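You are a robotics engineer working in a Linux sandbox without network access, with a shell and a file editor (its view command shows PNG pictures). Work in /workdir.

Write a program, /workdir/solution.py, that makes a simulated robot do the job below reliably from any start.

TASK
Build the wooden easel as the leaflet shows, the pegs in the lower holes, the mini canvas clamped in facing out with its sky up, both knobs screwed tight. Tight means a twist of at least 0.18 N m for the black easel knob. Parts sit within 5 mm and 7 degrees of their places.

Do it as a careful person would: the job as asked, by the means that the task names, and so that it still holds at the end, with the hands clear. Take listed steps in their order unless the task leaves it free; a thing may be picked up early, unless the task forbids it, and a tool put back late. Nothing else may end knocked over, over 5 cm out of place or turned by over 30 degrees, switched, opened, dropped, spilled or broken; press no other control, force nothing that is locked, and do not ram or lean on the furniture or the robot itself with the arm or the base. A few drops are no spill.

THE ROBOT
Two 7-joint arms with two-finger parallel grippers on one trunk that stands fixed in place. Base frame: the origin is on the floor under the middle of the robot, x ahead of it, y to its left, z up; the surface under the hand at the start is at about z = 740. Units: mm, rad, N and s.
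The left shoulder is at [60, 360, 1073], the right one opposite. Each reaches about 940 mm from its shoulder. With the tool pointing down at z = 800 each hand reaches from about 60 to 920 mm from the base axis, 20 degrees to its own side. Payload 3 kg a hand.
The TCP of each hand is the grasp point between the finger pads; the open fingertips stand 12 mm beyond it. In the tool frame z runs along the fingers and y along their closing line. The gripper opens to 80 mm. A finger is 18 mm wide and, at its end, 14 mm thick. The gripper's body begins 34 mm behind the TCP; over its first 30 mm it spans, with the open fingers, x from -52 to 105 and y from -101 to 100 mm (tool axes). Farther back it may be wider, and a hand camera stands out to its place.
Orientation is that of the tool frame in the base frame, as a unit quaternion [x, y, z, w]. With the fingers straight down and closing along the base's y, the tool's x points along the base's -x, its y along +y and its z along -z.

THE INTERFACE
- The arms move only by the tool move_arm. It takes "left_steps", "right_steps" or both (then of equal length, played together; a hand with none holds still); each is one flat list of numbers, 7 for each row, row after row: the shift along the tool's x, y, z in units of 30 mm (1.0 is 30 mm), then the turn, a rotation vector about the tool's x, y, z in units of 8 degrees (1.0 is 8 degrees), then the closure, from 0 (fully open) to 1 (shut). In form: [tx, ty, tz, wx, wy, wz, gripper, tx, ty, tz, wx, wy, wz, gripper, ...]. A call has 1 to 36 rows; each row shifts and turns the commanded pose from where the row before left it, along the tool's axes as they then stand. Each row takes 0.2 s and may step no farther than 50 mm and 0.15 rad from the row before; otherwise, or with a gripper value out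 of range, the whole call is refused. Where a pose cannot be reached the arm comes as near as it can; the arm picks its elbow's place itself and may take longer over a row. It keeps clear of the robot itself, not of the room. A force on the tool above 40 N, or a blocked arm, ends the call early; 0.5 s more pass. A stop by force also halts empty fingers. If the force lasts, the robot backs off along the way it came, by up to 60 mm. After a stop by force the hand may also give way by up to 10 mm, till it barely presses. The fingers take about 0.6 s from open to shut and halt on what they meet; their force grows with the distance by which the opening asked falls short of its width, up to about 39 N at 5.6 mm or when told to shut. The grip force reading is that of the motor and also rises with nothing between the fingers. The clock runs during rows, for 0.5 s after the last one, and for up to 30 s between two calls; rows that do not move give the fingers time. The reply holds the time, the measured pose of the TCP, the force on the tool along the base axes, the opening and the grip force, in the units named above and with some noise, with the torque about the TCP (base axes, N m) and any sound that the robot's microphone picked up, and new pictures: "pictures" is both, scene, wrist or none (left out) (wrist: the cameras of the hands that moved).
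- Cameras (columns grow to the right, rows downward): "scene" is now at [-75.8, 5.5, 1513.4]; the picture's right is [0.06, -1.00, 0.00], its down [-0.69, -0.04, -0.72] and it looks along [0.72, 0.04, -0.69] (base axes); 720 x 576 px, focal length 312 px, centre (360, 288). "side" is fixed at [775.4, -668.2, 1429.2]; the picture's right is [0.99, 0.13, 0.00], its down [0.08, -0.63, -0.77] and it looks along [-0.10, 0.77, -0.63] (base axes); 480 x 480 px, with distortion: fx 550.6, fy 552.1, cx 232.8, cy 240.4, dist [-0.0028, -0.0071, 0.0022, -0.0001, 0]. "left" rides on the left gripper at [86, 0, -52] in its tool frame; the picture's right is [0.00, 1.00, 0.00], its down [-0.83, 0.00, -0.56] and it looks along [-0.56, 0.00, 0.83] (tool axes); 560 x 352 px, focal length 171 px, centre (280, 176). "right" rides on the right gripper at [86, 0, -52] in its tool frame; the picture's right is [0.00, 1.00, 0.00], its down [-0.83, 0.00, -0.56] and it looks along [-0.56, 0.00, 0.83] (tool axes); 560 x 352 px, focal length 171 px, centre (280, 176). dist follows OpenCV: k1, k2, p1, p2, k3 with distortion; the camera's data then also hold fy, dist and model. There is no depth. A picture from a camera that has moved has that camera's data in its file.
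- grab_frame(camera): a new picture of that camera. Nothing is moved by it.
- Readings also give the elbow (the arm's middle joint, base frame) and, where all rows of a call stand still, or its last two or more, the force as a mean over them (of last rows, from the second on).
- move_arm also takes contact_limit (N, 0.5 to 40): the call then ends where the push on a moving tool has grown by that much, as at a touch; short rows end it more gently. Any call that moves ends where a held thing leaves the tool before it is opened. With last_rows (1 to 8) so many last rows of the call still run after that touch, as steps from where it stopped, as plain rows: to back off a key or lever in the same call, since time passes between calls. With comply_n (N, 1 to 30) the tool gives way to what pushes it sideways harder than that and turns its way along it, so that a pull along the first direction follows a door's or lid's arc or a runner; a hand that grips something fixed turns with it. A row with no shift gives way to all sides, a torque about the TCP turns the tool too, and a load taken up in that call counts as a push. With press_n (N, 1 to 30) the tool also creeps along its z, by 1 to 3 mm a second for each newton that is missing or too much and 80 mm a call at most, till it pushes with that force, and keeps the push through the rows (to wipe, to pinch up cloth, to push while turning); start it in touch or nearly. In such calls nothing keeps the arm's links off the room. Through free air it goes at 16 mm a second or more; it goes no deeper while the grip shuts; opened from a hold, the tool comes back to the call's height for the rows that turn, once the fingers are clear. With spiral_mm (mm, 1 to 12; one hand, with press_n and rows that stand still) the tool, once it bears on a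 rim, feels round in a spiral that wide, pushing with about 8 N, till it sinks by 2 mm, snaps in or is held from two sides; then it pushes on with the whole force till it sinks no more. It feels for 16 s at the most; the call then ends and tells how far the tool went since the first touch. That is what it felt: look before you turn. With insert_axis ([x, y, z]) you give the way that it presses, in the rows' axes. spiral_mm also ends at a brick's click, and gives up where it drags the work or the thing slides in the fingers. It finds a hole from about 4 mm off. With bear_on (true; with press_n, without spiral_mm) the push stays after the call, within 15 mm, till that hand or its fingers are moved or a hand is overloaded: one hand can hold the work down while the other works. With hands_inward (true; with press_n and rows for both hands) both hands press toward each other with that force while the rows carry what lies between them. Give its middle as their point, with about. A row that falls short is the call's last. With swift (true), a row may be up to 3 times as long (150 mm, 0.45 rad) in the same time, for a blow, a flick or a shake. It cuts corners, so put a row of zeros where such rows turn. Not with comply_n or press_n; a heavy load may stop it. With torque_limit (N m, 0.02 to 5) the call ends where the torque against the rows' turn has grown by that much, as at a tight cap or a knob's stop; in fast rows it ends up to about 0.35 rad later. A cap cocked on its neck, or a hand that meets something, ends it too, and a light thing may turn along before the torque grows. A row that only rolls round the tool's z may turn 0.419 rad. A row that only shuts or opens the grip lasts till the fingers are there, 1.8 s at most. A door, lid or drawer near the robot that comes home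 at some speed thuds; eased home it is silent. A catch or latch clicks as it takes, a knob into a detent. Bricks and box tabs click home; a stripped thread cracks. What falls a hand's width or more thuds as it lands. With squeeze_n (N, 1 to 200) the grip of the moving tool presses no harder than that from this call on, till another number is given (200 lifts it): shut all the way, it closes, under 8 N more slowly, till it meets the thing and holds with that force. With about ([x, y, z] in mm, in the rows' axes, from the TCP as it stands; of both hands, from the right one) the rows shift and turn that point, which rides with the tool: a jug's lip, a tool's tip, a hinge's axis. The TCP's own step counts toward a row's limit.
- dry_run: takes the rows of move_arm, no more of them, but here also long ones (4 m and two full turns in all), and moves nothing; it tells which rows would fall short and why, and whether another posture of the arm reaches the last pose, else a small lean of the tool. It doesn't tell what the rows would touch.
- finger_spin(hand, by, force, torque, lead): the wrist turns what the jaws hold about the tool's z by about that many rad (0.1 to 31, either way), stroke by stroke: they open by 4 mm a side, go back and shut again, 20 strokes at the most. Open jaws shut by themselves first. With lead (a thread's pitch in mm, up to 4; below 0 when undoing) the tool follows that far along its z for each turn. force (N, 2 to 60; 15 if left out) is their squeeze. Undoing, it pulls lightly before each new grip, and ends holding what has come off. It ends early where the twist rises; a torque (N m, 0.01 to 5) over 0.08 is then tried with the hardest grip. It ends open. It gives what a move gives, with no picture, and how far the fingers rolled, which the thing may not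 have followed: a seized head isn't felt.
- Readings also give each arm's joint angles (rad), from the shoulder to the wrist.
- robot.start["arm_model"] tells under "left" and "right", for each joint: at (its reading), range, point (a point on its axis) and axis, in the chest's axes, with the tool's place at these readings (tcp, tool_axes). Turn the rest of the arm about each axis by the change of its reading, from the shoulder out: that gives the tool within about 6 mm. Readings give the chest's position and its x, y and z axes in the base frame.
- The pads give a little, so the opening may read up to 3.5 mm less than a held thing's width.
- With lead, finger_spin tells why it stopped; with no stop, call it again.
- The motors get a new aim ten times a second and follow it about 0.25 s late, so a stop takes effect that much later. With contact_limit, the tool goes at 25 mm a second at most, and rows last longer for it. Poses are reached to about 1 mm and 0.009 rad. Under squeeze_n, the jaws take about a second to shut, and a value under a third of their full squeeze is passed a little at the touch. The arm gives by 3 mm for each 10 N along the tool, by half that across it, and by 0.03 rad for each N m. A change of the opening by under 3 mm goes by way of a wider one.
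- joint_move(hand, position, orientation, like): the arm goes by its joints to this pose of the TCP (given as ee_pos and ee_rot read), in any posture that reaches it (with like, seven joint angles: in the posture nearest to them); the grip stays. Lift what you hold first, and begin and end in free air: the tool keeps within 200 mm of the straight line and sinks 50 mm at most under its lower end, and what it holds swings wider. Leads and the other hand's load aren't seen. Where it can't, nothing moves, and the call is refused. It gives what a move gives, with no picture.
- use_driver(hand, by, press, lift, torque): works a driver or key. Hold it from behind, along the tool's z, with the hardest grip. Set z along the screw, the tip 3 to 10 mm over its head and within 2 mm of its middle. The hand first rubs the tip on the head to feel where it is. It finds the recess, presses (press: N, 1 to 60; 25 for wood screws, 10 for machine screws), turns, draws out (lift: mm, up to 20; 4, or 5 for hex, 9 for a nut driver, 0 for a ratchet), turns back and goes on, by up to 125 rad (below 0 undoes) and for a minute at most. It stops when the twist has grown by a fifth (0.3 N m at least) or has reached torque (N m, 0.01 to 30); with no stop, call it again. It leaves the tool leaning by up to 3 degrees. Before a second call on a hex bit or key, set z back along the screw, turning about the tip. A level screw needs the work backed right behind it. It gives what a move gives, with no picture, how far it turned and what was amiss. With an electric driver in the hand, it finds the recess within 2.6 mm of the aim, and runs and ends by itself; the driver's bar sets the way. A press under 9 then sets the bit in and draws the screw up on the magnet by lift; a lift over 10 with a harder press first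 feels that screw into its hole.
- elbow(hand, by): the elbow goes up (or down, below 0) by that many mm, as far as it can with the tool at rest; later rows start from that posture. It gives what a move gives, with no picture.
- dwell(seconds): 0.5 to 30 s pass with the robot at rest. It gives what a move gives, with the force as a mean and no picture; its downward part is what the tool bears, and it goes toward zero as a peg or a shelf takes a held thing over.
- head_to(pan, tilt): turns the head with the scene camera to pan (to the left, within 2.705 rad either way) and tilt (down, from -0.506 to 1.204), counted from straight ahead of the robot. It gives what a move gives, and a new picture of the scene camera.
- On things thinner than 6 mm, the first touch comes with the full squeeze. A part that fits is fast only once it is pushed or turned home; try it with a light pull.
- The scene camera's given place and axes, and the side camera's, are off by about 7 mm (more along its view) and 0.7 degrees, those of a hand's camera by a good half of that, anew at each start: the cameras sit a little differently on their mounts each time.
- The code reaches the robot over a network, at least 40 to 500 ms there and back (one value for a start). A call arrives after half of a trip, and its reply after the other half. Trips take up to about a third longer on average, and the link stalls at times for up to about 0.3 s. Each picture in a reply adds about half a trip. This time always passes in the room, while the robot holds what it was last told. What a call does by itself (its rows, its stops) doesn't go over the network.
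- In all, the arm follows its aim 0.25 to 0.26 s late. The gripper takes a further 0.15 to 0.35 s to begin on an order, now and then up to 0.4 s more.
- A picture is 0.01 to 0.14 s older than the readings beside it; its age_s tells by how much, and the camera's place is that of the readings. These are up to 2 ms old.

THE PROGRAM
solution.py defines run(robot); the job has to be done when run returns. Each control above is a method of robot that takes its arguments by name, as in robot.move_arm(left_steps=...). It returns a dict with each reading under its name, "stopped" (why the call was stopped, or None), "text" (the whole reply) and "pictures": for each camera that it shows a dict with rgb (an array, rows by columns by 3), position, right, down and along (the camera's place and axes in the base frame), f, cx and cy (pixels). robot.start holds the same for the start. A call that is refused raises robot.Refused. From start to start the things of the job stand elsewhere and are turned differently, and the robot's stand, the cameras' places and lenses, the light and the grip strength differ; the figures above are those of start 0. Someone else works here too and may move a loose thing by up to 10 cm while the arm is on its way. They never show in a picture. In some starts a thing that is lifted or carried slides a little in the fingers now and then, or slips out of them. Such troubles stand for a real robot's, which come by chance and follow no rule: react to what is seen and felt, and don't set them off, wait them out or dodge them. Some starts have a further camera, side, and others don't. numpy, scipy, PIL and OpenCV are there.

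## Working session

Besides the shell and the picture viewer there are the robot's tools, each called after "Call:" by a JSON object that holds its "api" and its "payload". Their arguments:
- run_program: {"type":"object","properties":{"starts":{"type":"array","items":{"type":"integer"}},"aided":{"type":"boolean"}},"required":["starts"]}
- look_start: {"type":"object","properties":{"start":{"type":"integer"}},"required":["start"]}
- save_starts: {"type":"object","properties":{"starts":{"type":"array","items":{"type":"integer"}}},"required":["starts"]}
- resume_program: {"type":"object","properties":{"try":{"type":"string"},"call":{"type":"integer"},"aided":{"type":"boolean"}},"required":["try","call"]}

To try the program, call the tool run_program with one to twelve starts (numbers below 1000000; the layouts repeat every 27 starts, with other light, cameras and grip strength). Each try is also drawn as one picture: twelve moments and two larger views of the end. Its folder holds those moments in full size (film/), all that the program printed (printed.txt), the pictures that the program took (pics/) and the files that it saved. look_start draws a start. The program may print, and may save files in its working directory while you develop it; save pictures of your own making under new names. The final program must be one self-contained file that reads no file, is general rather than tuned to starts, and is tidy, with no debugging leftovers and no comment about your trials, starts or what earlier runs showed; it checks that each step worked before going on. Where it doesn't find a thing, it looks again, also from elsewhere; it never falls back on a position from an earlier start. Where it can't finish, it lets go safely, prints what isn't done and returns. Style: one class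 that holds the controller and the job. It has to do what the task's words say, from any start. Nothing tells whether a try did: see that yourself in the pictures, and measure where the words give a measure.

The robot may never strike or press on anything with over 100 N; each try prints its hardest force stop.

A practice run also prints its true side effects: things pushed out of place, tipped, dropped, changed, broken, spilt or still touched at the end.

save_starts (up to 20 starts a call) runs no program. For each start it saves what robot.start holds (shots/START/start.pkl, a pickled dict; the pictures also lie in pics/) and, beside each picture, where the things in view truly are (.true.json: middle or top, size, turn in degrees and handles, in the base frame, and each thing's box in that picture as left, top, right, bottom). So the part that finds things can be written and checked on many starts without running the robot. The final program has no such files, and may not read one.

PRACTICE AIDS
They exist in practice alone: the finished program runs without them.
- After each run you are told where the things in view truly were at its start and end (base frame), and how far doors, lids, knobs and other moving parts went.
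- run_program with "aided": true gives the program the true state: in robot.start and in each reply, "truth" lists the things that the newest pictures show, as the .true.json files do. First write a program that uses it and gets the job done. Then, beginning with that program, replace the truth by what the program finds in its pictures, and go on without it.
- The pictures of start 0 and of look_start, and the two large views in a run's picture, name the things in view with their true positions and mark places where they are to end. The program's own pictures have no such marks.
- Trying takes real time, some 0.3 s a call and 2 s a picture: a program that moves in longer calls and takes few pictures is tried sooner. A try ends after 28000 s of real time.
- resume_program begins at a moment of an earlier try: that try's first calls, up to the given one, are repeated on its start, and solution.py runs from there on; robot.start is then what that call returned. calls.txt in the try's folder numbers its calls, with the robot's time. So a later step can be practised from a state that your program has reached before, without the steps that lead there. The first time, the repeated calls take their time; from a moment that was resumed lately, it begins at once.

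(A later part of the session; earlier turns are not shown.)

```bash
cd /workdir; cat src/m_motion.py
```

```text
# ---------------------------------------------------------------- the controller

HANDS = ('left', 'right')
OTHER = {'left': 'right', 'right': 'left'}
OUTWARD = {'left': 1, 'right': -1}
CELL, GRID_CORNER, GRID_SIZE = 2.0, np.array([440.0, -700.0]), (330, 800)    # the map of the table
TABLE, LAYER = 740.0, 4.0   # the table's height, and the spacing of the map's layers above it
TABLETOP = [box((480, -1500, TABLE - 200), (1400, 900, TABLE))]
HOVER = shift(0, 0, -45)    # where the hand waits before a grip
STATIONS = {    # places of a hand's camera for a survey: x, y, height, bearing, tilt
    'left': [(520, 380, 320, 0, 0), (520, 80, 320, 0, 10), (680, 130, 290, -90, 34),
             (850, 130, 300, 180, 30), (860, 400, 300, 180, 30), (660, 540, 300, -90, 20)],
    'right': [(520, -330, 320, 0, 0), (520, -60, 320, 0, 10), (680, -120, 290, 90, 34),
              (850, -130, 300, 180, 30), (870, -380, 300, 180, 30), (640, -400, 300, 90, 25)]}
CAMERA = shift(86, 0, -52) @ turn(Y, -34) @ turn(Z, 90)     # a hand's camera in the tool's frame
SIGHTS = np.array([turn(Z, bearing) @ turn(Y, 90 + dip) @ shift(z=-distance) @ turn(Z, roll)    # cameras round a point
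                   for bearing in range(0, 360, 20) for dip in (5, 25, 50, 75)
                   for distance in (160, 210, 270) for roll in range(30, 360, 60)])
FIXTURES = ('stand', 'block')
FOUND, SURE = 0.25, 0.42    # how well the pictures must bear out a part: from afar and from near by
KNOB_FOUND = 0.5            # any small black thing looks somewhat like a knob


class Easel:
    """Finds the parts with the hands' cameras and builds the easel. A step that does not work
    raises RuntimeError; the robot then clears its hands, looks again and repeats the step."""

    def __init__(self, robot):
        self.robot = robot
        start = robot.start
        chest = pose(start['chest position'], np.array(start['chest axes']).T)
        self.arm = {hand: arm_from_model(start['arm_model'][hand], chest) for hand in HANDS}
        self.held, self.in_tool, self.grip, self.at_work = (dict.fromkeys(HANDS) for _ in range(4))
        self.note(start)
        self.aim = dict(self.tool)
        self.opening = dict.fromkeys(HANDS, 80.0)
        self.parts = [SimpleNamespace(kind=kind, pose=None, seat=None, step=None) for kind in (
            'base trough ledge clamp canvas stand knob knob block upright upright crown peg peg').split()]
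        self.base = self.parts[0]
        self.room = [box((500, -900, TABLE), (1100, 900, TABLE + 160)),     # until the table is mapped
                     box((1000, -900, TABLE), (1200, 900, TABLE + 310))]
        self.clutter, self.outline = [], None
        self.mounting = dict.fromkeys(HANDS, shift())
        self.table_tone = {}
        self.surveys = 0
        self.failed = []        # the grips that did not work in this step
        self.holder = 'right'   # the hand that did not hold the easel down last
        self.reserve = 0.01     # how near a joint may come to its limit

    # ------------------------------------------------------------ readings and rows

    def note(self, reply):
        self.reply = reply
        self.tool = {hand: pose(reply[hand + '_ee_pos'],
                                Rotation.from_quat(reply[hand + '_ee_rot']).as_matrix())
                     for hand in HANDS}
        self.joints = {hand: np.array(reply[hand + '_joint angles']) for hand in HANDS}
        self.width = {hand: reply[hand + '_grip_width'] for hand in HANDS}
        for hand, part in self.held.items():
            if part:
                self.place(part, self.tool[hand] @ self.in_tool[hand])
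        return reply

    def drive(self, hand, poses, **options):
        """Runs the tool through the poses, one row each. Tells whether it got to the end."""
        for first in range(0, len(poses), 36):
            rows, at = [], self.aim[hand]
            for T in poses[first:first + 36]:
                step, at = inverse(at) @ T, T
                rows += [*step[:3, 3] / 30, *np.degrees(rotvec(step[:3, :3])) / 8,
                         1 - self.opening[hand] / 80]
            steps = {hand + '_steps': [float(value) for value in rows]}
            reply = self.note(self.robot.move_arm(pictures='none', **steps, **options))
            distance, angle = apart(self.tool[hand], at)
            arrived = not reply['stopped'] and distance < 9 and angle < 4
            self.aim[hand] = at if arrived else self.tool[hand]
            if self.held[hand] and self.width[hand] < self.grip[hand].width / 2:
                part, self.held[hand] = self.held[hand], None
                self.place(part, None)
                raise RuntimeError('the %s slipped out of the fingers' % part.kind)
            if not arrived:
                return False
        return True

    def line(self, hand, goal, step=20, degrees=5, **options):
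        return self.drive(hand, between(self.aim[hand], goal, step, degrees), **options)

    def settle(self, hand, goal, tolerance=0.5):
        """Steps on till the measured pose, not just the commanded one, is at the goal."""
        for _ in range(3):
            distance, angle = apart(self.tool[hand], goal)
            if distance < tolerance and angle < 0.3:
                break
            self.aim[hand] = self.tool[hand]
            if not self.line(hand, goal, contact_limit=4):
                break

    def fingers(self, hand, opening, **options):
        self.opening[hand] = float(np.clip(opening, 0, 80))
        self.drive(hand, [self.aim[hand]], **options)

    # ------------------------------------------------------------ where things are

    def known(self, but=()):
        return [part for part in self.parts
                if part.pose is not None and not any(part is other for other in but)]

    def missing(self):
        return [part for part in self.parts if part.pose is None and part.kind not in FIXTURES]

    def loose(self, kind):
        return [part for part in self.known() if part.kind == kind and part.seat is None]

    def group(self, part):
        """The part and, if it is the base, all that has been fitted to it."""
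        return [part] + [other for other in self.parts if part is self.base and other.seat is not None]

    def place(self, part, T):
        part.pose = T
        for other in self.group(part)[1:]:
            other.pose = None if T is None else T @ RAIL @ other.seat

    def shape(self, part):
        return SOLIDS[part.kind] + [solid for other in self.group(part)[1:]
                                    for solid in placed(RAIL @ other.seat, SOLIDS[other.kind])]

    def solids(self, parts, shapes=SOLIDS):
        return [solid for part in parts for solid in placed(part.pose, shapes[part.kind])]

    def surroundings(self, part):
        return self.room + self.solids(self.known(self.group(part)))

    def obstacles(self, hand, but=()):
        """Everything on the table that the hand does not hold, and the other arm."""
        held = self.group(self.held[hand]) if self.held[hand] else []
        return self.room + self.solids(self.known([*but, *held])) + self.arm_boxes(OTHER[hand])

    def arm_boxes(self, hand):
        middles, radii = link_spheres(self.arm[hand], self.joints[hand])
        boxes = [(pose(middle), np.full(3, 0.85 * r)) for middle, r in zip(middles[0], radii)]
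        return boxes + placed(self.tool[hand], PALM + finger_boxes(self.width[hand]))

    def body(self, hand):
        part = self.held[hand]
        if part is None:
            return PALM + finger_boxes(self.opening[hand])
        return PALM + finger_boxes(self.width[hand]) + placed(self.in_tool[hand], self.shape(part))

    def inside_table(self, points):
        """How far each point lies within the table's outline."""
        edges = unit(np.roll(self.outline, -1, 0) - self.outline)
        return ((points[..., None, :2] - self.outline) * edges[:, ::-1] * (-1, 1)).sum(-1).min(-1)

    # ------------------------------------------------------------ planning the arms' ways

    def link_gaps(self, hand, Q, obstacles):
        middles, radii = link_spheres(self.arm[hand], Q)
        return (point_gaps(middles, within(obstacles, middles, 140) + TABLETOP).min(-1) - radii).min(-1)

    def postures(self, hand, targets):
        """For each target, postures that reach it, and how much joint room each has."""
        arm, targets = self.arm[hand], np.asarray(targets).reshape(-1, 4, 4)
        seeds = np.array([[0, 0.4, 0, 1.8, wrist, 1.0, roll]
                          for wrist in (-1.8, 0, 1.8) for roll in (-2.6, -0.8, 1.0)])
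        Q = np.tile(seeds, (len(targets), 1, 1))
        way = targets[:, :3, 3] - 200 * targets[:, :3, 2] - arm.points[1]
        Q[..., 0] = (np.arctan2(way[:, 1], way[:, 0]) * arm.axes[0, 2])[:, None]
        Q, reached = solve(arm, np.repeat(targets, len(seeds), 0), Q.reshape(-1, 7), 45, 0.12)
        room = np.where(reached, joint_room(arm, Q), -1)
        if reached.any():
            room[reached] = np.minimum(room[reached], self.link_gaps(hand, Q[reached], self.obstacles(hand)) / 25)
        return Q.reshape(len(targets), -1, 7), room.reshape(len(targets), -1)

    def follow(self, hand, paths, start):
        """The postures that the arm goes through along each path, and whether it can."""
        arm, length = self.arm[hand], max(map(len, paths))
        poses = np.array([path + path[-1:] * (length - len(path)) for path in paths])
        Q, track = np.broadcast_to(start, (len(paths), 7)), []
        possible, least = np.ones(len(paths), bool), np.minimum(self.reserve, joint_room(arm, Q) - 0.01)
        for i in range(length):
            after, reached = solve(arm, poses[:, i], Q, 8)
            possible &= reached & (np.abs(after - Q).max(1) < 0.7) & (joint_room(arm, after) > least)
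            Q = after
            track.append(Q)
        return poses, np.stack(track, 1), possible

    def candidates(self, hand, goal):
        """Paths to the goal: over arches of several heights, with the turns that suit the joints."""
        arm, start, now = self.arm[hand], self.aim[hand], self.joints[hand]
        Q, room = self.postures(hand, [goal])
        ends = []
        for i in np.argsort(np.abs(Q[0] - now).sum(1)):
            if room[0, i] > 0 and all(np.abs(Q[0, i] - q).max() > 0.8 for q in ends):
                ends.append(Q[0, i])
        swings = [[start, goal]] + [
            [start, *forward(arm, now + np.linspace(0, 1, 5)[1:-1, None] * (q - now))[0], goal] for q in ends[:3]]
        top = max(start[2, 3], goal[2, 3])
        for swing, lift, pull in itertools.product(swings, (0, 40, 100, 170, 260), (0, 0.6)):
            corners = [T[:3, 3] + (top + lift - T[2, 3]) * (Z + pull * unit((arm.points[1] - T[:3, 3]) * (1, 1, 0)))
                       for T in (start, goal)]
            stations = [pose(at, T[:3, :3]) for at, T in zip(np.linspace(*corners, len(swing)), swing)]
            yield through([start, *stations, goal], 28 if self.held[hand] else 35, 7)

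    def route(self, hand, goal, then=()):
        """Rows through free air to the goal, from which the arm can go on through `then`."""
        paths = list(self.candidates(hand, goal))
        poses, track, possible = self.follow(hand, paths, self.joints[hand])
        _, onward, goes_on = self.follow(hand, [through([goal, *then], 30, 7)] * len(paths), track[:, -1])
        obstacles, body = self.obstacles(hand), self.body(hand)
        needed = [min(12, clearance([self.aim[hand], goal], body, boxes).min() - 1.5)
                  for boxes in (obstacles, TABLETOP)]
        best = np.inf, None
        for k in sorted(np.nonzero(possible & goes_on)[0], key=lambda k: len(paths[k])):
            n = len(paths[k])
            if n > best[0]:
                break
            gaps = [clearance(poses[k, :n], body, boxes) for boxes in (obstacles, TABLETOP)]
            links = self.link_gaps(hand, np.r_[track[k, :n], onward[k]], obstacles)
            if (np.min(gaps, 1) < needed).any() or links.min() < min(0, links[0] - 1):
                continue
            room = joint_room(self.arm[hand], np.r_[track[k, n // 4:], onward[k]]).min()
            cost = (n + 0.5 * np.maximum(30 - np.min([*gaps, links[:n] + 15], 0), 0).sum()
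                    + 150 * max(0.3 - room, 0))
            if self.held[hand]:
                middles = (poses[k, :n] @ self.in_tool[hand] @ bulk(self.held[hand].kind)[0])[:, :3, 3]
                cost += 0.1 * np.maximum(30 - self.inside_table(middles), 0).sum()
            if cost < best[0]:
                best = cost, paths[k]
        return best[1]

    def go(self, hand, path):
        """Drives a planned path; the last rows make up for the drift on the way."""
        if path is None:
            raise RuntimeError('the %s hand finds no way' % hand)
        for rows in filter(None, (path[:-3], path[-3:])):
            if not self.drive(hand, through([self.aim[hand], *rows], 48, 8.4)):
                raise RuntimeError('the %s hand was stopped on its way' % hand)
            self.aim[hand] = self.tool[hand]

    def travel(self, hand, goal, then=()):
        self.go(hand, self.route(hand, goal, then))

    def way_out(self, hand):
        """Rows that take the hand up and back to the robot, if need be first backing off."""
        for back in (0, 70, 140, 210):
            start = self.aim[hand] @ shift(z=-back)
            trial, out = self.imagine(), through([self.aim[hand], start], 25, 5) * bool(back)
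            trial.reserve = self.reserve
            if out and not trial.slide(hand, out):
                break
            for y in (430, 250, 100):
                goal = shift(430, y * OUTWARD[hand], TABLE + 330) @ DOWN
                for T in (goal, pose(goal[:3, 3], start[:3, :3]), goal @ turn(Z, 150), goal @ turn(Z, -150)):
                    path = trial.route(hand, T)
                    if path:
                        return out + path
        return None

    def rest(self, hand):
        """Puts the arm out of the way, in its plain posture."""
        arm, goal = self.arm[hand], shift(430, 430 * OUTWARD[hand], TABLE + 330) @ DOWN
        posture = solve(arm, goal, [0, 0, 0, 2.2, 0, 1.0, 0])[0][0]
        if max(apart(self.aim[hand], goal)) > 8:
            path = self.way_out(hand)
            if path:
                self.go(hand, path)
            else:
                self.line(hand, moved(self.aim[hand], (-30, 0, 70)), contact_limit=8)
                swing, obstacles = np.linspace(self.joints[hand], posture, 40), self.obstacles(hand)
                if (clearance(forward(arm, swing)[0], self.body(hand), obstacles + TABLETOP).min() < 10
                        or self.link_gaps(hand, swing, obstacles).min() < -10):
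                    raise RuntimeError('the %s hand cannot get clear' % hand)
        if np.abs(posture - self.joints[hand]).max() > 0.3:
            self.note(self.robot.joint_move(
                hand=hand, position=goal[:3, 3].tolist(), like=posture.tolist(),
                orientation=Rotation.from_matrix(goal[:3, :3]).as_quat().tolist()))
            self.aim[hand] = self.tool[hand]

    # ------------------------------------------------------------ choosing hand, grip and way

    def imagine(self, more_room=()):
        """A copy of the controller to plan with."""
        trial = copy.copy(self)
        for name in ('aim', 'tool', 'joints', 'opening', 'width', 'held', 'in_tool'):
            setattr(trial, name, dict(getattr(self, name)))
        trial.room, trial.reserve = self.room + list(more_room), 0.06
        return trial

    def ease(self, hand, part, poses, grips, taking=False):
        """The cost of holding the part at each pose with each grip; infinite where the hand cannot."""
        tools = np.array(poses)[:, None] @ np.array([grip.slack @ grip.pose if taking else grip.pose for grip in grips])
        openings = np.array([grip.opening for grip in grips])
        obstacles, gaps = self.obstacles(hand, [part]), np.zeros(tools.shape[:2])
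        for opening in set(openings):
            body, alike = PALM + finger_boxes(opening), tools[:, openings == opening]
            gaps[:, openings == opening] = np.min(
                [clearance(alike, body, obstacles, 10), clearance(alike @ HOVER, body, obstacles, 10),
                 8 * clearance(alike, body, TABLETOP, 2)], 0).reshape(len(poses), -1)
        costs = np.where(gaps > 1, 4 * np.maximum(10 - gaps, 0), np.inf)
        free = np.isfinite(costs)
        if free.any():
            Q, room = self.postures(hand, tools[free])
            hovers = np.repeat(tools[free] @ HOVER, Q.shape[1], 0)
            Q, reached = solve(self.arm[hand], hovers, Q.reshape(-1, 7), 6)
            room = np.minimum(room, np.where(reached, joint_room(self.arm[hand], Q), -1).reshape(room.shape)).max(1)
            costs[free] += np.where(room > 0.05, 150 * np.maximum(0.35 - room, 0), np.inf)
        return costs

    def slide(self, hand, path, but=()):
        """In imagination: runs the hand through the poses. Tells whether it can, without touching."""
        track, possible = self.follow(hand, [path], self.joints[hand])[1:]
        body, obstacles = PALM + finger_boxes(self.width[hand]), self.obstacles(hand, but)
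        gaps = clearance([self.aim[hand], *path], body, obstacles, 3)
        self.aim[hand], self.tool[hand], self.joints[hand] = path[-1], path[-1], track[0, -1]
        return possible[0] and gaps.min() > min(1, gaps[0] - 0.5)

    def glide(self, hand, tools, *but):
        """In imagination: goes through free air to the first pose and straight on through the others."""
        path = self.route(hand, tools[0], tools[1:])
        return path and self.slide(hand, path + through(tools, 15, 5), but)

    def rehearse(self, plan):
        trial, hand, grip = self.imagine(), plan.hand, plan.grip
        at = plan.part.pose @ plan.spin @ grip.slack @ grip.pose
        trial.opening[hand] = trial.width[hand] = grip.opening
        if not trial.glide(hand, [at @ HOVER, at, moved(at, grip.lift * Z)], plan.part):
            return False
        trial.held[hand], trial.in_tool[hand], trial.width[hand] = plan.part, inverse(grip.pose), grip.width
        return trial.glide(hand, [T @ grip.pose for T in plan.way.poses], plan.part)

    def choose(self, part, grips, ways, hands=HANDS):
        """The best hand, grip and way; a way lists the part's poses from free air to its place."""
        if not grips or not ways:
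            return None
        spins, plans = spins_of(part.kind)[:None if grips[0].lift else 1], []
        for hand in hands:
            taking = self.ease(hand, part, part.pose @ spins, grips, True)
            taking += [grip.cost + 20 * self.failed.count((hand, id(grip))) for grip in grips]
            best = [i for i in np.argsort(taking.min(0))[:max(10, 400 // len(ways))] if taking[:, i].min() < np.inf]
            if best:
                placing = self.ease(hand, part, [way.poses[-1] for way in ways], [grips[i] for i in best])
                plans += [SimpleNamespace(part=part, hand=hand, grip=grips[i], way=way, spin=spins[k],
                                          cost=taking[k, i] + cost + way.cost)
                          for way, costs in zip(ways, placing) for i, cost in zip(best, costs)
                          for k in np.nonzero(taking[:, i] + cost < np.inf)[0]]
        plans.sort(key=lambda plan: plan.cost)
        return next(filter(self.rehearse, plans[:8] + plans[8::len(plans) // 20 + 1]), None)
```

```bash
cd /workdir; sed -n 95,304p src/b_parts.py; cat ed.py; cat v/c0.txt
```

```text
def slots(y, *heights):
    return [edge for x in SIDES for z in heights for edge in loop(square(17.5, x, y, z))]


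EDGES = {
    'base': slab(240, 160, 16) + [apply(RAIL, edge) for edge in (
        profile(220, [(-20, -44.5), (20, -37.5), (20, 0), (-20, 0)])
        + loop(square(16.8, 60, 0, 0)) + loop(square(16.8, -60, 0, 0)))],
    'upright': loft(square(16, 0, 0, 0), square(16, 0, 0, 230), square(11, 0, 0, 236)) + [
        edge for y in (-8, 8) for z in (62, 84) for edge in circle(3.3, shift(0, y, z) @ turn(X, 90))],
    'trough': slots(16, 0, 14) + profile(200, [
        (-34, 0), (34, 0), (34, 14), (-2, 14), (-2, 4), (-28.5, 4), (-28.5, 14), (-34, 14)]),
    'ledge': slots(9.5, 0, 16) + profile(220, [
        (-26.5, 0), (26.5, 0), (26.5, 16), (-18.5, 16), (-18.5, 23), (-26.5, 23)]),
    'clamp': slots(9.5, 7, 23) + profile(164, [
        (-26.5, 0), (-18.5, 0), (-18.5, 7), (26.5, 7), (26.5, 23), (-26.5, 23)]),
    'crown': slab(170, 24, 12) + [edge for x in SIDES for z in (0, 12) for edge in circle(4, shift(x, 0, z))],
    'canvas': slab(178, 16, 127),
    'block': slab(180, 40, 32) + circle(3.75, shift(-68, 0, 32)) + circle(3.75, shift(-23, 0, 32)),
    'stand': profile(120, [(-40, 0), (40, 0), (40, 12), (20, 12), (20, 34), (10, 34), (10, 12),
                           (-10, 12), (-10, 34), (-20, 34), (-20, 12), (-40, 12)]),
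    'peg': [], 'knob': circle(3, shift(z=20)),
}


def edge_points(kind, eye, spacing):
    """Points on a part's edges, as seen from eye, with the edges' directions."""
    edges = list(EDGES[kind])
    for radius, low, high in RODS.get(kind, ()):
        toward = np.degrees(np.arctan2(eye[1], eye[0]))
        aside = np.degrees(np.arccos(min(1, radius / np.hypot(*eye[:2]))))
        edges += [apply(turn(Z, toward + side * aside), [(radius, 0, low), (radius, 0, high)])
                  for side in (1, -1)]
        for z, faces in ((low, eye[2] < low), (high, eye[2] > high)):
            edges += [(a, b) for a, b in circle(radius, shift(z=z))
                      if faces or (a + b)[:2] @ eye[:2] > 2 * radius ** 2]
    start, end = np.array(edges, float).transpose(1, 0, 2)
    counts = np.ceil(np.linalg.norm(end - start, axis=1) / spacing).astype(int)
    edge = np.repeat(np.arange(len(counts)), counts)
    along = (np.arange(len(edge)) - (np.cumsum(counts) - counts)[edge] + 0.5) / counts[edge]
    return start[edge] + along[:, None] * (end - start)[edge], unit(end - start)[edge]


def lattice(boxes, counts=(2, 2, 2), inset=0.0):
    """Points spread through the boxes; by default their corners."""
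    grid = np.array(list(itertools.product(*[np.linspace(-1, 1, n) for n in counts])))
    return np.concatenate([apply(middle, grid * np.maximum(half - inset, 0)) for middle, half in boxes])


def filling(kind):
    """Points spread evenly through a part."""
    corners = lattice(CORES[kind])
    points = np.random.default_rng(0).uniform(corners.min(0), corners.max(0), (1000, 3))
    return points[point_gaps(points, CORES[kind]).min(1) < 0][:200]


def grown(boxes, by):
    return [(middle, half + by) for middle, half in boxes]


def above(boxes, height):
    """Those of the boxes that reach above the height."""
    return [(middle, half) for middle, half in boxes if middle[2, 3] + np.abs(middle[2, :3]) @ half > height]


def hidden(eye, points, boxes):
    """Whether one of the boxes lies between the eye and each of the points."""
    blocked = np.zeros(len(points), bool)
    for middle, half in boxes:
        origin = (eye - middle[:3, 3]) @ middle[:3, :3]
        rays = middle[:3, :3].T @ (points - eye).T + 1e-9
        first, second = (-half - origin)[:, None] / rays, (half - origin)[:, None] / rays
        enter, leave = np.minimum(first, second).max(0), np.maximum(first, second).min(0)
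        blocked |= (enter < leave) & (enter < 1) & (enter > 0)
    return blocked


# ---------------------------------------------------------------- the leaflet's steps

def leaflet_step(kind, seat, top, gate, feel, force, turns=(0,), aside=0):
    """A part's seat in the rail's frame. Along the seat's z, the part may first touch at the height
    top and is caught below the height gate; feel is the spacing of the search for that opening."""
    return SimpleNamespace(kind=kind, seat=seat, top=top, gate=gate, feel=feel, force=force,
                           turns=turns, aside=aside)


ROUND = range(0, 360, 30)
STEPS = [
    *[leaflet_step('upright', shift(x, 0, -SOCKET), SOCKET, 20, 2, 12, (0, 180)) for x in SIDES],
    leaflet_step('trough', shift(0, -16, 0), STUD_TIP, 194, 3, 6),
    *[leaflet_step('peg', shift(x, 20, PEG_HOLE) @ turn(X, 90), 28, 21, 1.5, 3, (90, 270)) for x in SIDES],
    leaflet_step('ledge', shift(0, -9.5, LEDGE_SEAT), STUD_TIP - LEDGE_SEAT, 194 - LEDGE_SEAT, 3, 6),
    leaflet_step('canvas', shift(0, -18, CANVAS_SEAT), 7, 3.5, 2, 4, aside=-15),
    leaflet_step('clamp', shift(0, -9.5, CLAMP_SEAT), STUD_TIP - 7 - CLAMP_SEAT, 12, 3, 6),
    leaflet_step('crown', shift(0, 0, CROWN_SEAT), STUD_TIP - CROWN_SEAT, 17, 1.3, 6, (0, 180)),
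    *[leaflet_step('knob', shift(x, 0, KNOB_SEAT), STUD_TIP - KNOB_SEAT, 8.5, 1.3, 3, ROUND) for x in SIDES],
]
for number, each in enumerate(STEPS):
    each.number = number
PLAY = {    # how much fitted parts may be off their seats, along and about their own axes
    'upright': ((0, 0, 0), (0.5, 0.5, 0)), 'peg': ((0.3, 0.3, 3), (1, 1, 0)), 'canvas': ((2.5, 1, 0.5), (0.5, 0.2, 0.3)),
    **dict.fromkeys(('trough', 'ledge', 'clamp', 'crown', 'knob'), ((1.2, 1.2, 0.7), (0.5, 0.2, 0.4)))}
FEELING = [(0, 0)] + [(r * np.cos(a), r * np.sin(a)) for r, n in ((1, 6), (2, 12))
                      for a in np.pi / 2 + np.arange(n) * 2 * np.pi / n]


def built(count):
    """The boxes, in the base's frame, of the parts that so many steps put on it."""
    return [solid for step in STEPS[:count] for solid in placed(RAIL @ step.seat, SOLIDS[step.kind])]


# ---------------------------------------------------------------- ways to take hold of the parts

def hold(pose, opening, width, cost, lift=45, mode='firm', fits=True, slack=np.eye(4)):
    """The tool's pose in a part's frame. fits tells whether the part may be fitted from this grip,
    and slack how the part gives way as the fingers close."""
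    return SimpleNamespace(pose=pose, opening=opening, width=width, cost=cost + 6 * apart(slack, np.eye(4))[1],
                           lift=lift, mode=mode, fits=fits, slack=slack)


def from_above(x, y, floor, roll, tilt):
    """The tool, tilted about its closing line, with its fingertips just above the floor."""
    depth = 12 * np.cos(np.radians(tilt)) + 9 * abs(np.sin(np.radians(tilt)))
    return shift(x, y, floor + depth + 1.4) @ DOWN @ turn(Z, roll) @ turn(Y, tilt)


def across(y, floor, opening, width, places, tilts, frame=np.eye(4), **more):
    """Grips across a part's width, at places along its length."""
    return [hold(frame @ from_above(x, y, floor, roll, tilt), opening, width, 0.6 * abs(x) + abs(tilt), **more)
            for x in places for roll in (0, 180) for tilt in tilts]


def picking(frame, floor, rolls, opening, width, cost, mode='firm'):
    """Grips on a small part that has fallen over; the farther from its axis, the less handy."""
    poses = [frame @ from_above(0, 0, floor, roll, tilt) for roll in rolls for tilt in (-28, -18, 0, 25, 45, 60)]
    return [hold(T, opening, width, cost + np.degrees(np.arccos(-0.999 * T[2, 2])), 45, mode, False) for T in poses]


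def pressing(top, y=0, frame=np.eye(4), opening=40, places=(0,)):
    """The fingertips on a part's top, to push it or to slide it over the table."""
    return [hold(frame @ shift(x, y, top) @ DOWN @ turn(Z, roll) @ turn(Y, sign * tilt)
                 @ shift(9 * sign * np.sign(tilt), 0, -12), opening, opening, tilt + abs(x), 0, 'press')
            for x in places for roll in (90, -90) for tilt in (0, 20, 35, 50) for sign in {1, 1 - 2 * bool(tilt)}]


LYING = [turn(Z, roll) @ shift(-8, 0, 0) @ turn(Y, 90) for roll in (0, 90, 180, 270)]   # an upright's sides
GRIPS = {
    'base': across(0, -27, 62, 39.8, [0], (0, 20, -20), RAIL, lift=8)
    + across(0, -21, 62, 39.8, [0], (35, -35), RAIL, lift=8),
    'upright': [hold(side @ from_above(-112, 0, 0, roll, tilt), opening, 15.3, cost + 10 * (tilt != 28), fits=tilt == 28)
                for side in LYING for opening, cost in ((30, 0), (22, 15))
                for roll, tilt in ((180, 28), (180, 0), (0, 0))],
    'trough': across(-31.2, 4, 17, 5.3, (0, 20, -20), (0, 15, -15)),
    'ledge': across(-22.5, 16, 18, 8.8, (0, 20, -20), (0, 15, -15)),
    'clamp': across(0, 6, 64, 52.6, (0, 20, -20), (0, 15, -15, 30, -30)),
    'crown': across(0, 0, 38, 22.9, (0, 30, -30), (0, 20, -20, 35, -35)),
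    'canvas': across(0, 107, 34, 15.7, (0, 30, -30), (0, 20, -20, 35, -35, 50, -50)) + [
        grip for lean in (8, -8) for grip in across(0, 107, 58, 15.7, [0], (0, 20, -20), slack=turn(X, lean))],
    'peg': [hold(shift(z=42) @ DOWN @ turn(Y, tilt), 26, 13.2, abs(tilt))
            for tilt in (0, 15, -15, 30, -30, -40, 45, 55, 65, 75)],
    'knob': [hold(shift(z=16) @ DOWN, 40, 26.5, 0)] + [
        hold(shift(z=13) @ DOWN @ turn(Y, tilt) @ shift(z=-6), 38, 26.5, 40 + abs(tilt), fits=False)
        for tilt in range(-135, 136, 15)],
}
PICKS = {   # further grips on the small parts, for when they have fallen over
    'peg': picking(shift(z=41) @ turn(Y, 90), -7, (0, 180), 26, 13.2, 40)
    + picking(shift(z=48) @ turn(Y, 180), 8, [0], 26, 13.2, 40)
    + picking(shift(z=24) @ turn(Y, 90), -7, (90, -90), 60, 47, 70)
    + picking(shift(z=38) @ turn(Y, 90), -7, (30, -30, 150, -150), 34, 18, 120, 'soft'),
    'knob': picking(shift(z=20) @ turn(Y, 180), 0.5, [0], 38, 26.5, 40)
    + picking(shift(z=10) @ turn(Y, 90), -11, (90, -90), 32, 19.5, 70),
}
SPINS = {'peg': range(0, 360, 15), 'knob': ROUND}    # turns about z that change nothing
TILTS = {'peg': (0, -90, 105, -105, 180), 'knob': (0, 15, -15, 75, -75, 105, -105, 180)}
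DRAGS = {
    'base': [hold(RAIL @ shift(x, 0, -13) @ turn(X, 10 + lean) @ DOWN @ turn(Z, roll) @ turn(Y, tilt),
                  66, 42, 0.4 * abs(x) + abs(tilt) + 2 * abs(lean + 10), 0, 'soft')
             for x in (0, 45, -45, 90, -90) for roll in (0, 180) for tilt in (0, 25, -25, 45, -45)
             for lean in (-10, 5, 20, -25)],
    'upright': [each for side in LYING for each in pressing(16, 0, side @ shift(-115))],
    **{kind: [each for height, tilt, top in sides for roll in (0, 45, 90, 135)
              for each in pressing(top, 0, shift(z=height) @ turn(Y, tilt) @ turn(Z, roll), 0)]
       for kind, sides in (('peg', [(38, 90, 7), (38, -90, 7)]),
                           ('knob', [(0, 0, 20), (0, 180, 0), (13, 90, 13), (13, -90, 13)]))},
    **{kind: pressing(top, y, places=(0, 45, -45))
       for kind, top, y in (('trough', 14, 10), ('ledge', 16, 0), ('clamp', 23, 0), ('crown', 12, 0))},
}
for table in (GRIPS, PICKS, DRAGS):     # the hand's body has to stay clear of the part
    table.update({kind: [grip for grip in grips if clearance(grip.pose, PALM, SOLIDS[kind])[0] > 1.5]
                  for kind, grips in table.items()})
PUSHES = {      # ways to push on fitted parts with the closed fingertips
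    **{side: [push for roll in (0, 90) for push in pressing(90, 0, shift(z=55) @ turn(Y, angle) @ turn(Z, roll), 0)]
       for side, angle in (('one side', 90), ('other side', -90))},
    'head': pressing(48, -5, opening=0),
    'top': [push for roll in (0, 90) for push in pressing(12, 0, turn(Z, roll), 0)],
}


def fallen(kind, T):
    return kind in PICKS and T[2, 2] < 0.9


def grips_of(kind, T):
    return GRIPS[kind] + (PICKS[kind] if fallen(kind, T) else [])


def spins_of(kind):
    return np.array([turn(Z, angle) for angle in SPINS.get(kind, [0])])
def sub(f,a,b,n=1):
    f='/workdir/'+(f if '/' in f or f.endswith('.py') else 'src/'+[x for x in __import__('os').listdir('/workdir/src') if x.startswith(f)][0]); s=open(f).read()
    assert s.count(a)==n,(f,a,s.count(a)); open(f,'w').write(s.replace(a,b))
def swap(f,start,end,new):
    """replace from start up to (not including) end"""
    f='/workdir/'+(f if '/' in f or f.endswith('.py') else 'src/'+[x for x in __import__('os').listdir('/workdir/src') if x.startswith(f)][0]); s=open(f).read()
    assert s.count(start)==1,(f,start,s.count(start)); i=s.index(start); j=s.index(end,i+1) if end else len(s); open(f,'w').write(s[:i]+new+s[j:])
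171 63s m 0.80 base -0.8,-0.3/0.4 -0.7,-5.4,-0.4,-0.2,-0.4,0.4 -0.9,4.6,0.0,-0.0,-0.5,-0.2
```

```bash
cd /workdir; cp -r src src_old11; grep -n "def levelled" -A22 src/*.py; grep -n "def grounded" -A8 src/*.py; cat t_k2.py; cat t_st.py | head -40; cat v/c0.txt
```

```text
src/b_parts.py:62:def levelled(kind, T):
src/b_parts.py-63-    """The pose that the part tips into from T, on a level floor."""
src/b_parts.py-64-    up = np.round(T[2, :3] / np.abs(T[2, :3]).max() / 1.999)
src/b_parts.py-65-    tip = Rotation.align_vectors([Z], [T[:3, :3] @ up])[0].as_matrix()
src/b_parts.py-66-    return grounded(kind, pose(rotation=tip) @ T, np.r_[middle_of(kind, T)[:2], lowest(kind, T)])
src/b_parts.py-67-
src/b_parts.py-68-
src/b_parts.py-69-def loop(points):
src/b_parts.py-70-    points = np.array(points, float)
src/b_parts.py-71-    return list(zip(points, np.roll(points, -1, 0)))
src/b_parts.py-72-
src/b_parts.py-73-
src/b_parts.py-74-def loft(*loops):
src/b_parts.py-75-    """The edges of polygons with equally many corners, and those that join them."""
src/b_parts.py-76-    joins = [pair for a, b in zip(loops, loops[1:]) for pair in zip(np.array(a), np.array(b))]
src/b_parts.py-77-    return sum(map(loop, loops), joins)
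src/b_parts.py-78-
src/b_parts.py-79-
src/b_parts.py-80-def profile(length, corners):
src/b_parts.py-81-    return loft(*[[(x, y, z) for y, z in corners] for x in (-length / 2, length / 2)])
src/b_parts.py-82-
src/b_parts.py-83-
src/b_parts.py-84-def slab(length, width, height):
src/b_parts.py:57:def grounded(kind, T, point):
src/b_parts.py-58-    """T shifted so that the part stands on the floor with its middle over the point."""
src/b_parts.py-59-    return moved(T, point - np.r_[middle_of(kind, T)[:2], lowest(kind, T)])
src/b_parts.py-60-
src/b_parts.py-61-
src/b_parts.py-62-def levelled(kind, T):
src/b_parts.py-63-    """The pose that the part tips into from T, on a level floor."""
src/b_parts.py-64-    up = np.round(T[2, :3] / np.abs(T[2, :3]).max() / 1.999)
src/b_parts.py-65-    tip = Rotation.align_vectors([Z], [T[:3, :3] @ up])[0].as_matrix()
exec(open('t_st.py').read())
s=load_state('runs/041_start170/trouble1032.pkl')
for p in s.parts:
    if p.seat is not None: p.step=STEPS[p.step.number]
p=s.loose('knob')[0]; print(p.pose.round(2)); ways=s.spots(p,s.corridor())
import collections; print(collections.Counter((tuple(middle_of('knob',w.poses[-1])[:2].round().astype(int).tolist()),int(round(np.degrees(np.arccos(w.poses[-1][2,2]))))) for w in ways))
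G=grips_of('knob',p.pose)
for h in HANDS:
    tk=s.ease(h,p,p.pose@spins_of('knob'),G,True); I=np.nonzero(np.isfinite(tk.min(0)))[0]
    st=[w.poses[-1] for w in ways if w.poses[-1][2,2]>.9]
    print(h,[(int(i),int(G[i].cost),int(tk[:,i].min()),int(np.isfinite(s.ease(h,p,st,[G[i]])).sum())) for i in I])
_r=Easel.rehearse
def r(s,plan):
    ok=_r(s,plan); print(plan.hand,plan.grip.cost,int(plan.cost),plan.way.poses[-1][2,2].round(2),bool(ok)); return ok
Easel.rehearse=r; s.choose(p,G,ways)
exec(open('load.py').read())
def load_state(path):
    s=Easel.__new__(Easel); s.__dict__=pickle.load(open(glob.glob(path)[0],'rb')); s.base=s.parts[0]; return s
def why(s,h,p,g,poses,spin=0):
    t=s.imagine(); t.opening[h]=t.width[h]=g.opening; at=p.pose@turn(Z,spin)@g.pose
    ok=t.glide(h,[at@HOVER,at,moved(at,g.lift*Z)],p); print('take',ok,t.joints[h],s.ease(h,p,[p.pose@turn(Z,spin),poses[-1]],[g]).ravel())
    if not ok: return
    t.held[h],t.in_tool[h],t.width[h]=p,inverse(g.pose),g.width; T=[P@g.pose for P in poses]; Q,r=t.postures(h,T[:1]); print(' ends',Q[0][r[0]>0].round(1).tolist()[:4],r.max())
    paths=list(t.candidates(h,T[0])); poses,track,poss=t.follow(h,paths,t.joints[h]); 
    _,on,go=t.follow(h,[through(T,30,7)]*len(paths),track[:,-1]); print(' ',poss*1+go*poss)
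    print(' ',[(int(k),int(clearance(poses[k],t.body(h),t.obstacles(h)).min()),int(clearance(poses[k],t.body(h),TABLETOP).min()),int(t.link_gaps(h,np.r_[track[k],on[k]],t.obstacles(h)).min())) for k in np.nonzero(poss&go)[0][:9]])
def why_step(s,i):
    step=STEPS[i]; seat=s.rail()@step.seat; grips=[g for g in GRIPS[step.kind] if g.fits]
    for p in s.loose(step.kind):
        print(p.kind,p.pose[:3,3])
        for h in HANDS:
            a=s.ease(h,p,p.pose@[turn(Z,a) for a in SPINS.get(p.kind,[0])],grips); b=s.ease(h,p,[seat@turn(Z,a) for a in step.turns],grips)
            print(h,'take',a.min(0),'place',b.min(0))
            for k in np.argsort(a.min(0)+b.min(0))[:2]:
                if np.isfinite(a.min(0)+b.min(0))[k]:
                    an=step.turns[b[:,k].argmin()]; why(s,h,p,grips[k],[seat@shift(0,step.aside,step.top+16)@turn(Z,an),seat@turn(Z,an)],list(SPINS.get(p.kind,[0]))[a[:,k].argmin()])
def show(*ss): sheet([draw(s.parts,'',0.6,s.room,s.outline) for s in ss],1)
171 63s m 0.80 base -0.8,-0.3/0.4 -0.7,-5.4,-0.4,-0.2,-0.4,0.4 -0.9,4.6,0.0,-0.0,-0.5,-0.2
    ok 0.0 41s m 0.80 base -0.8,-0.3/0.4
```

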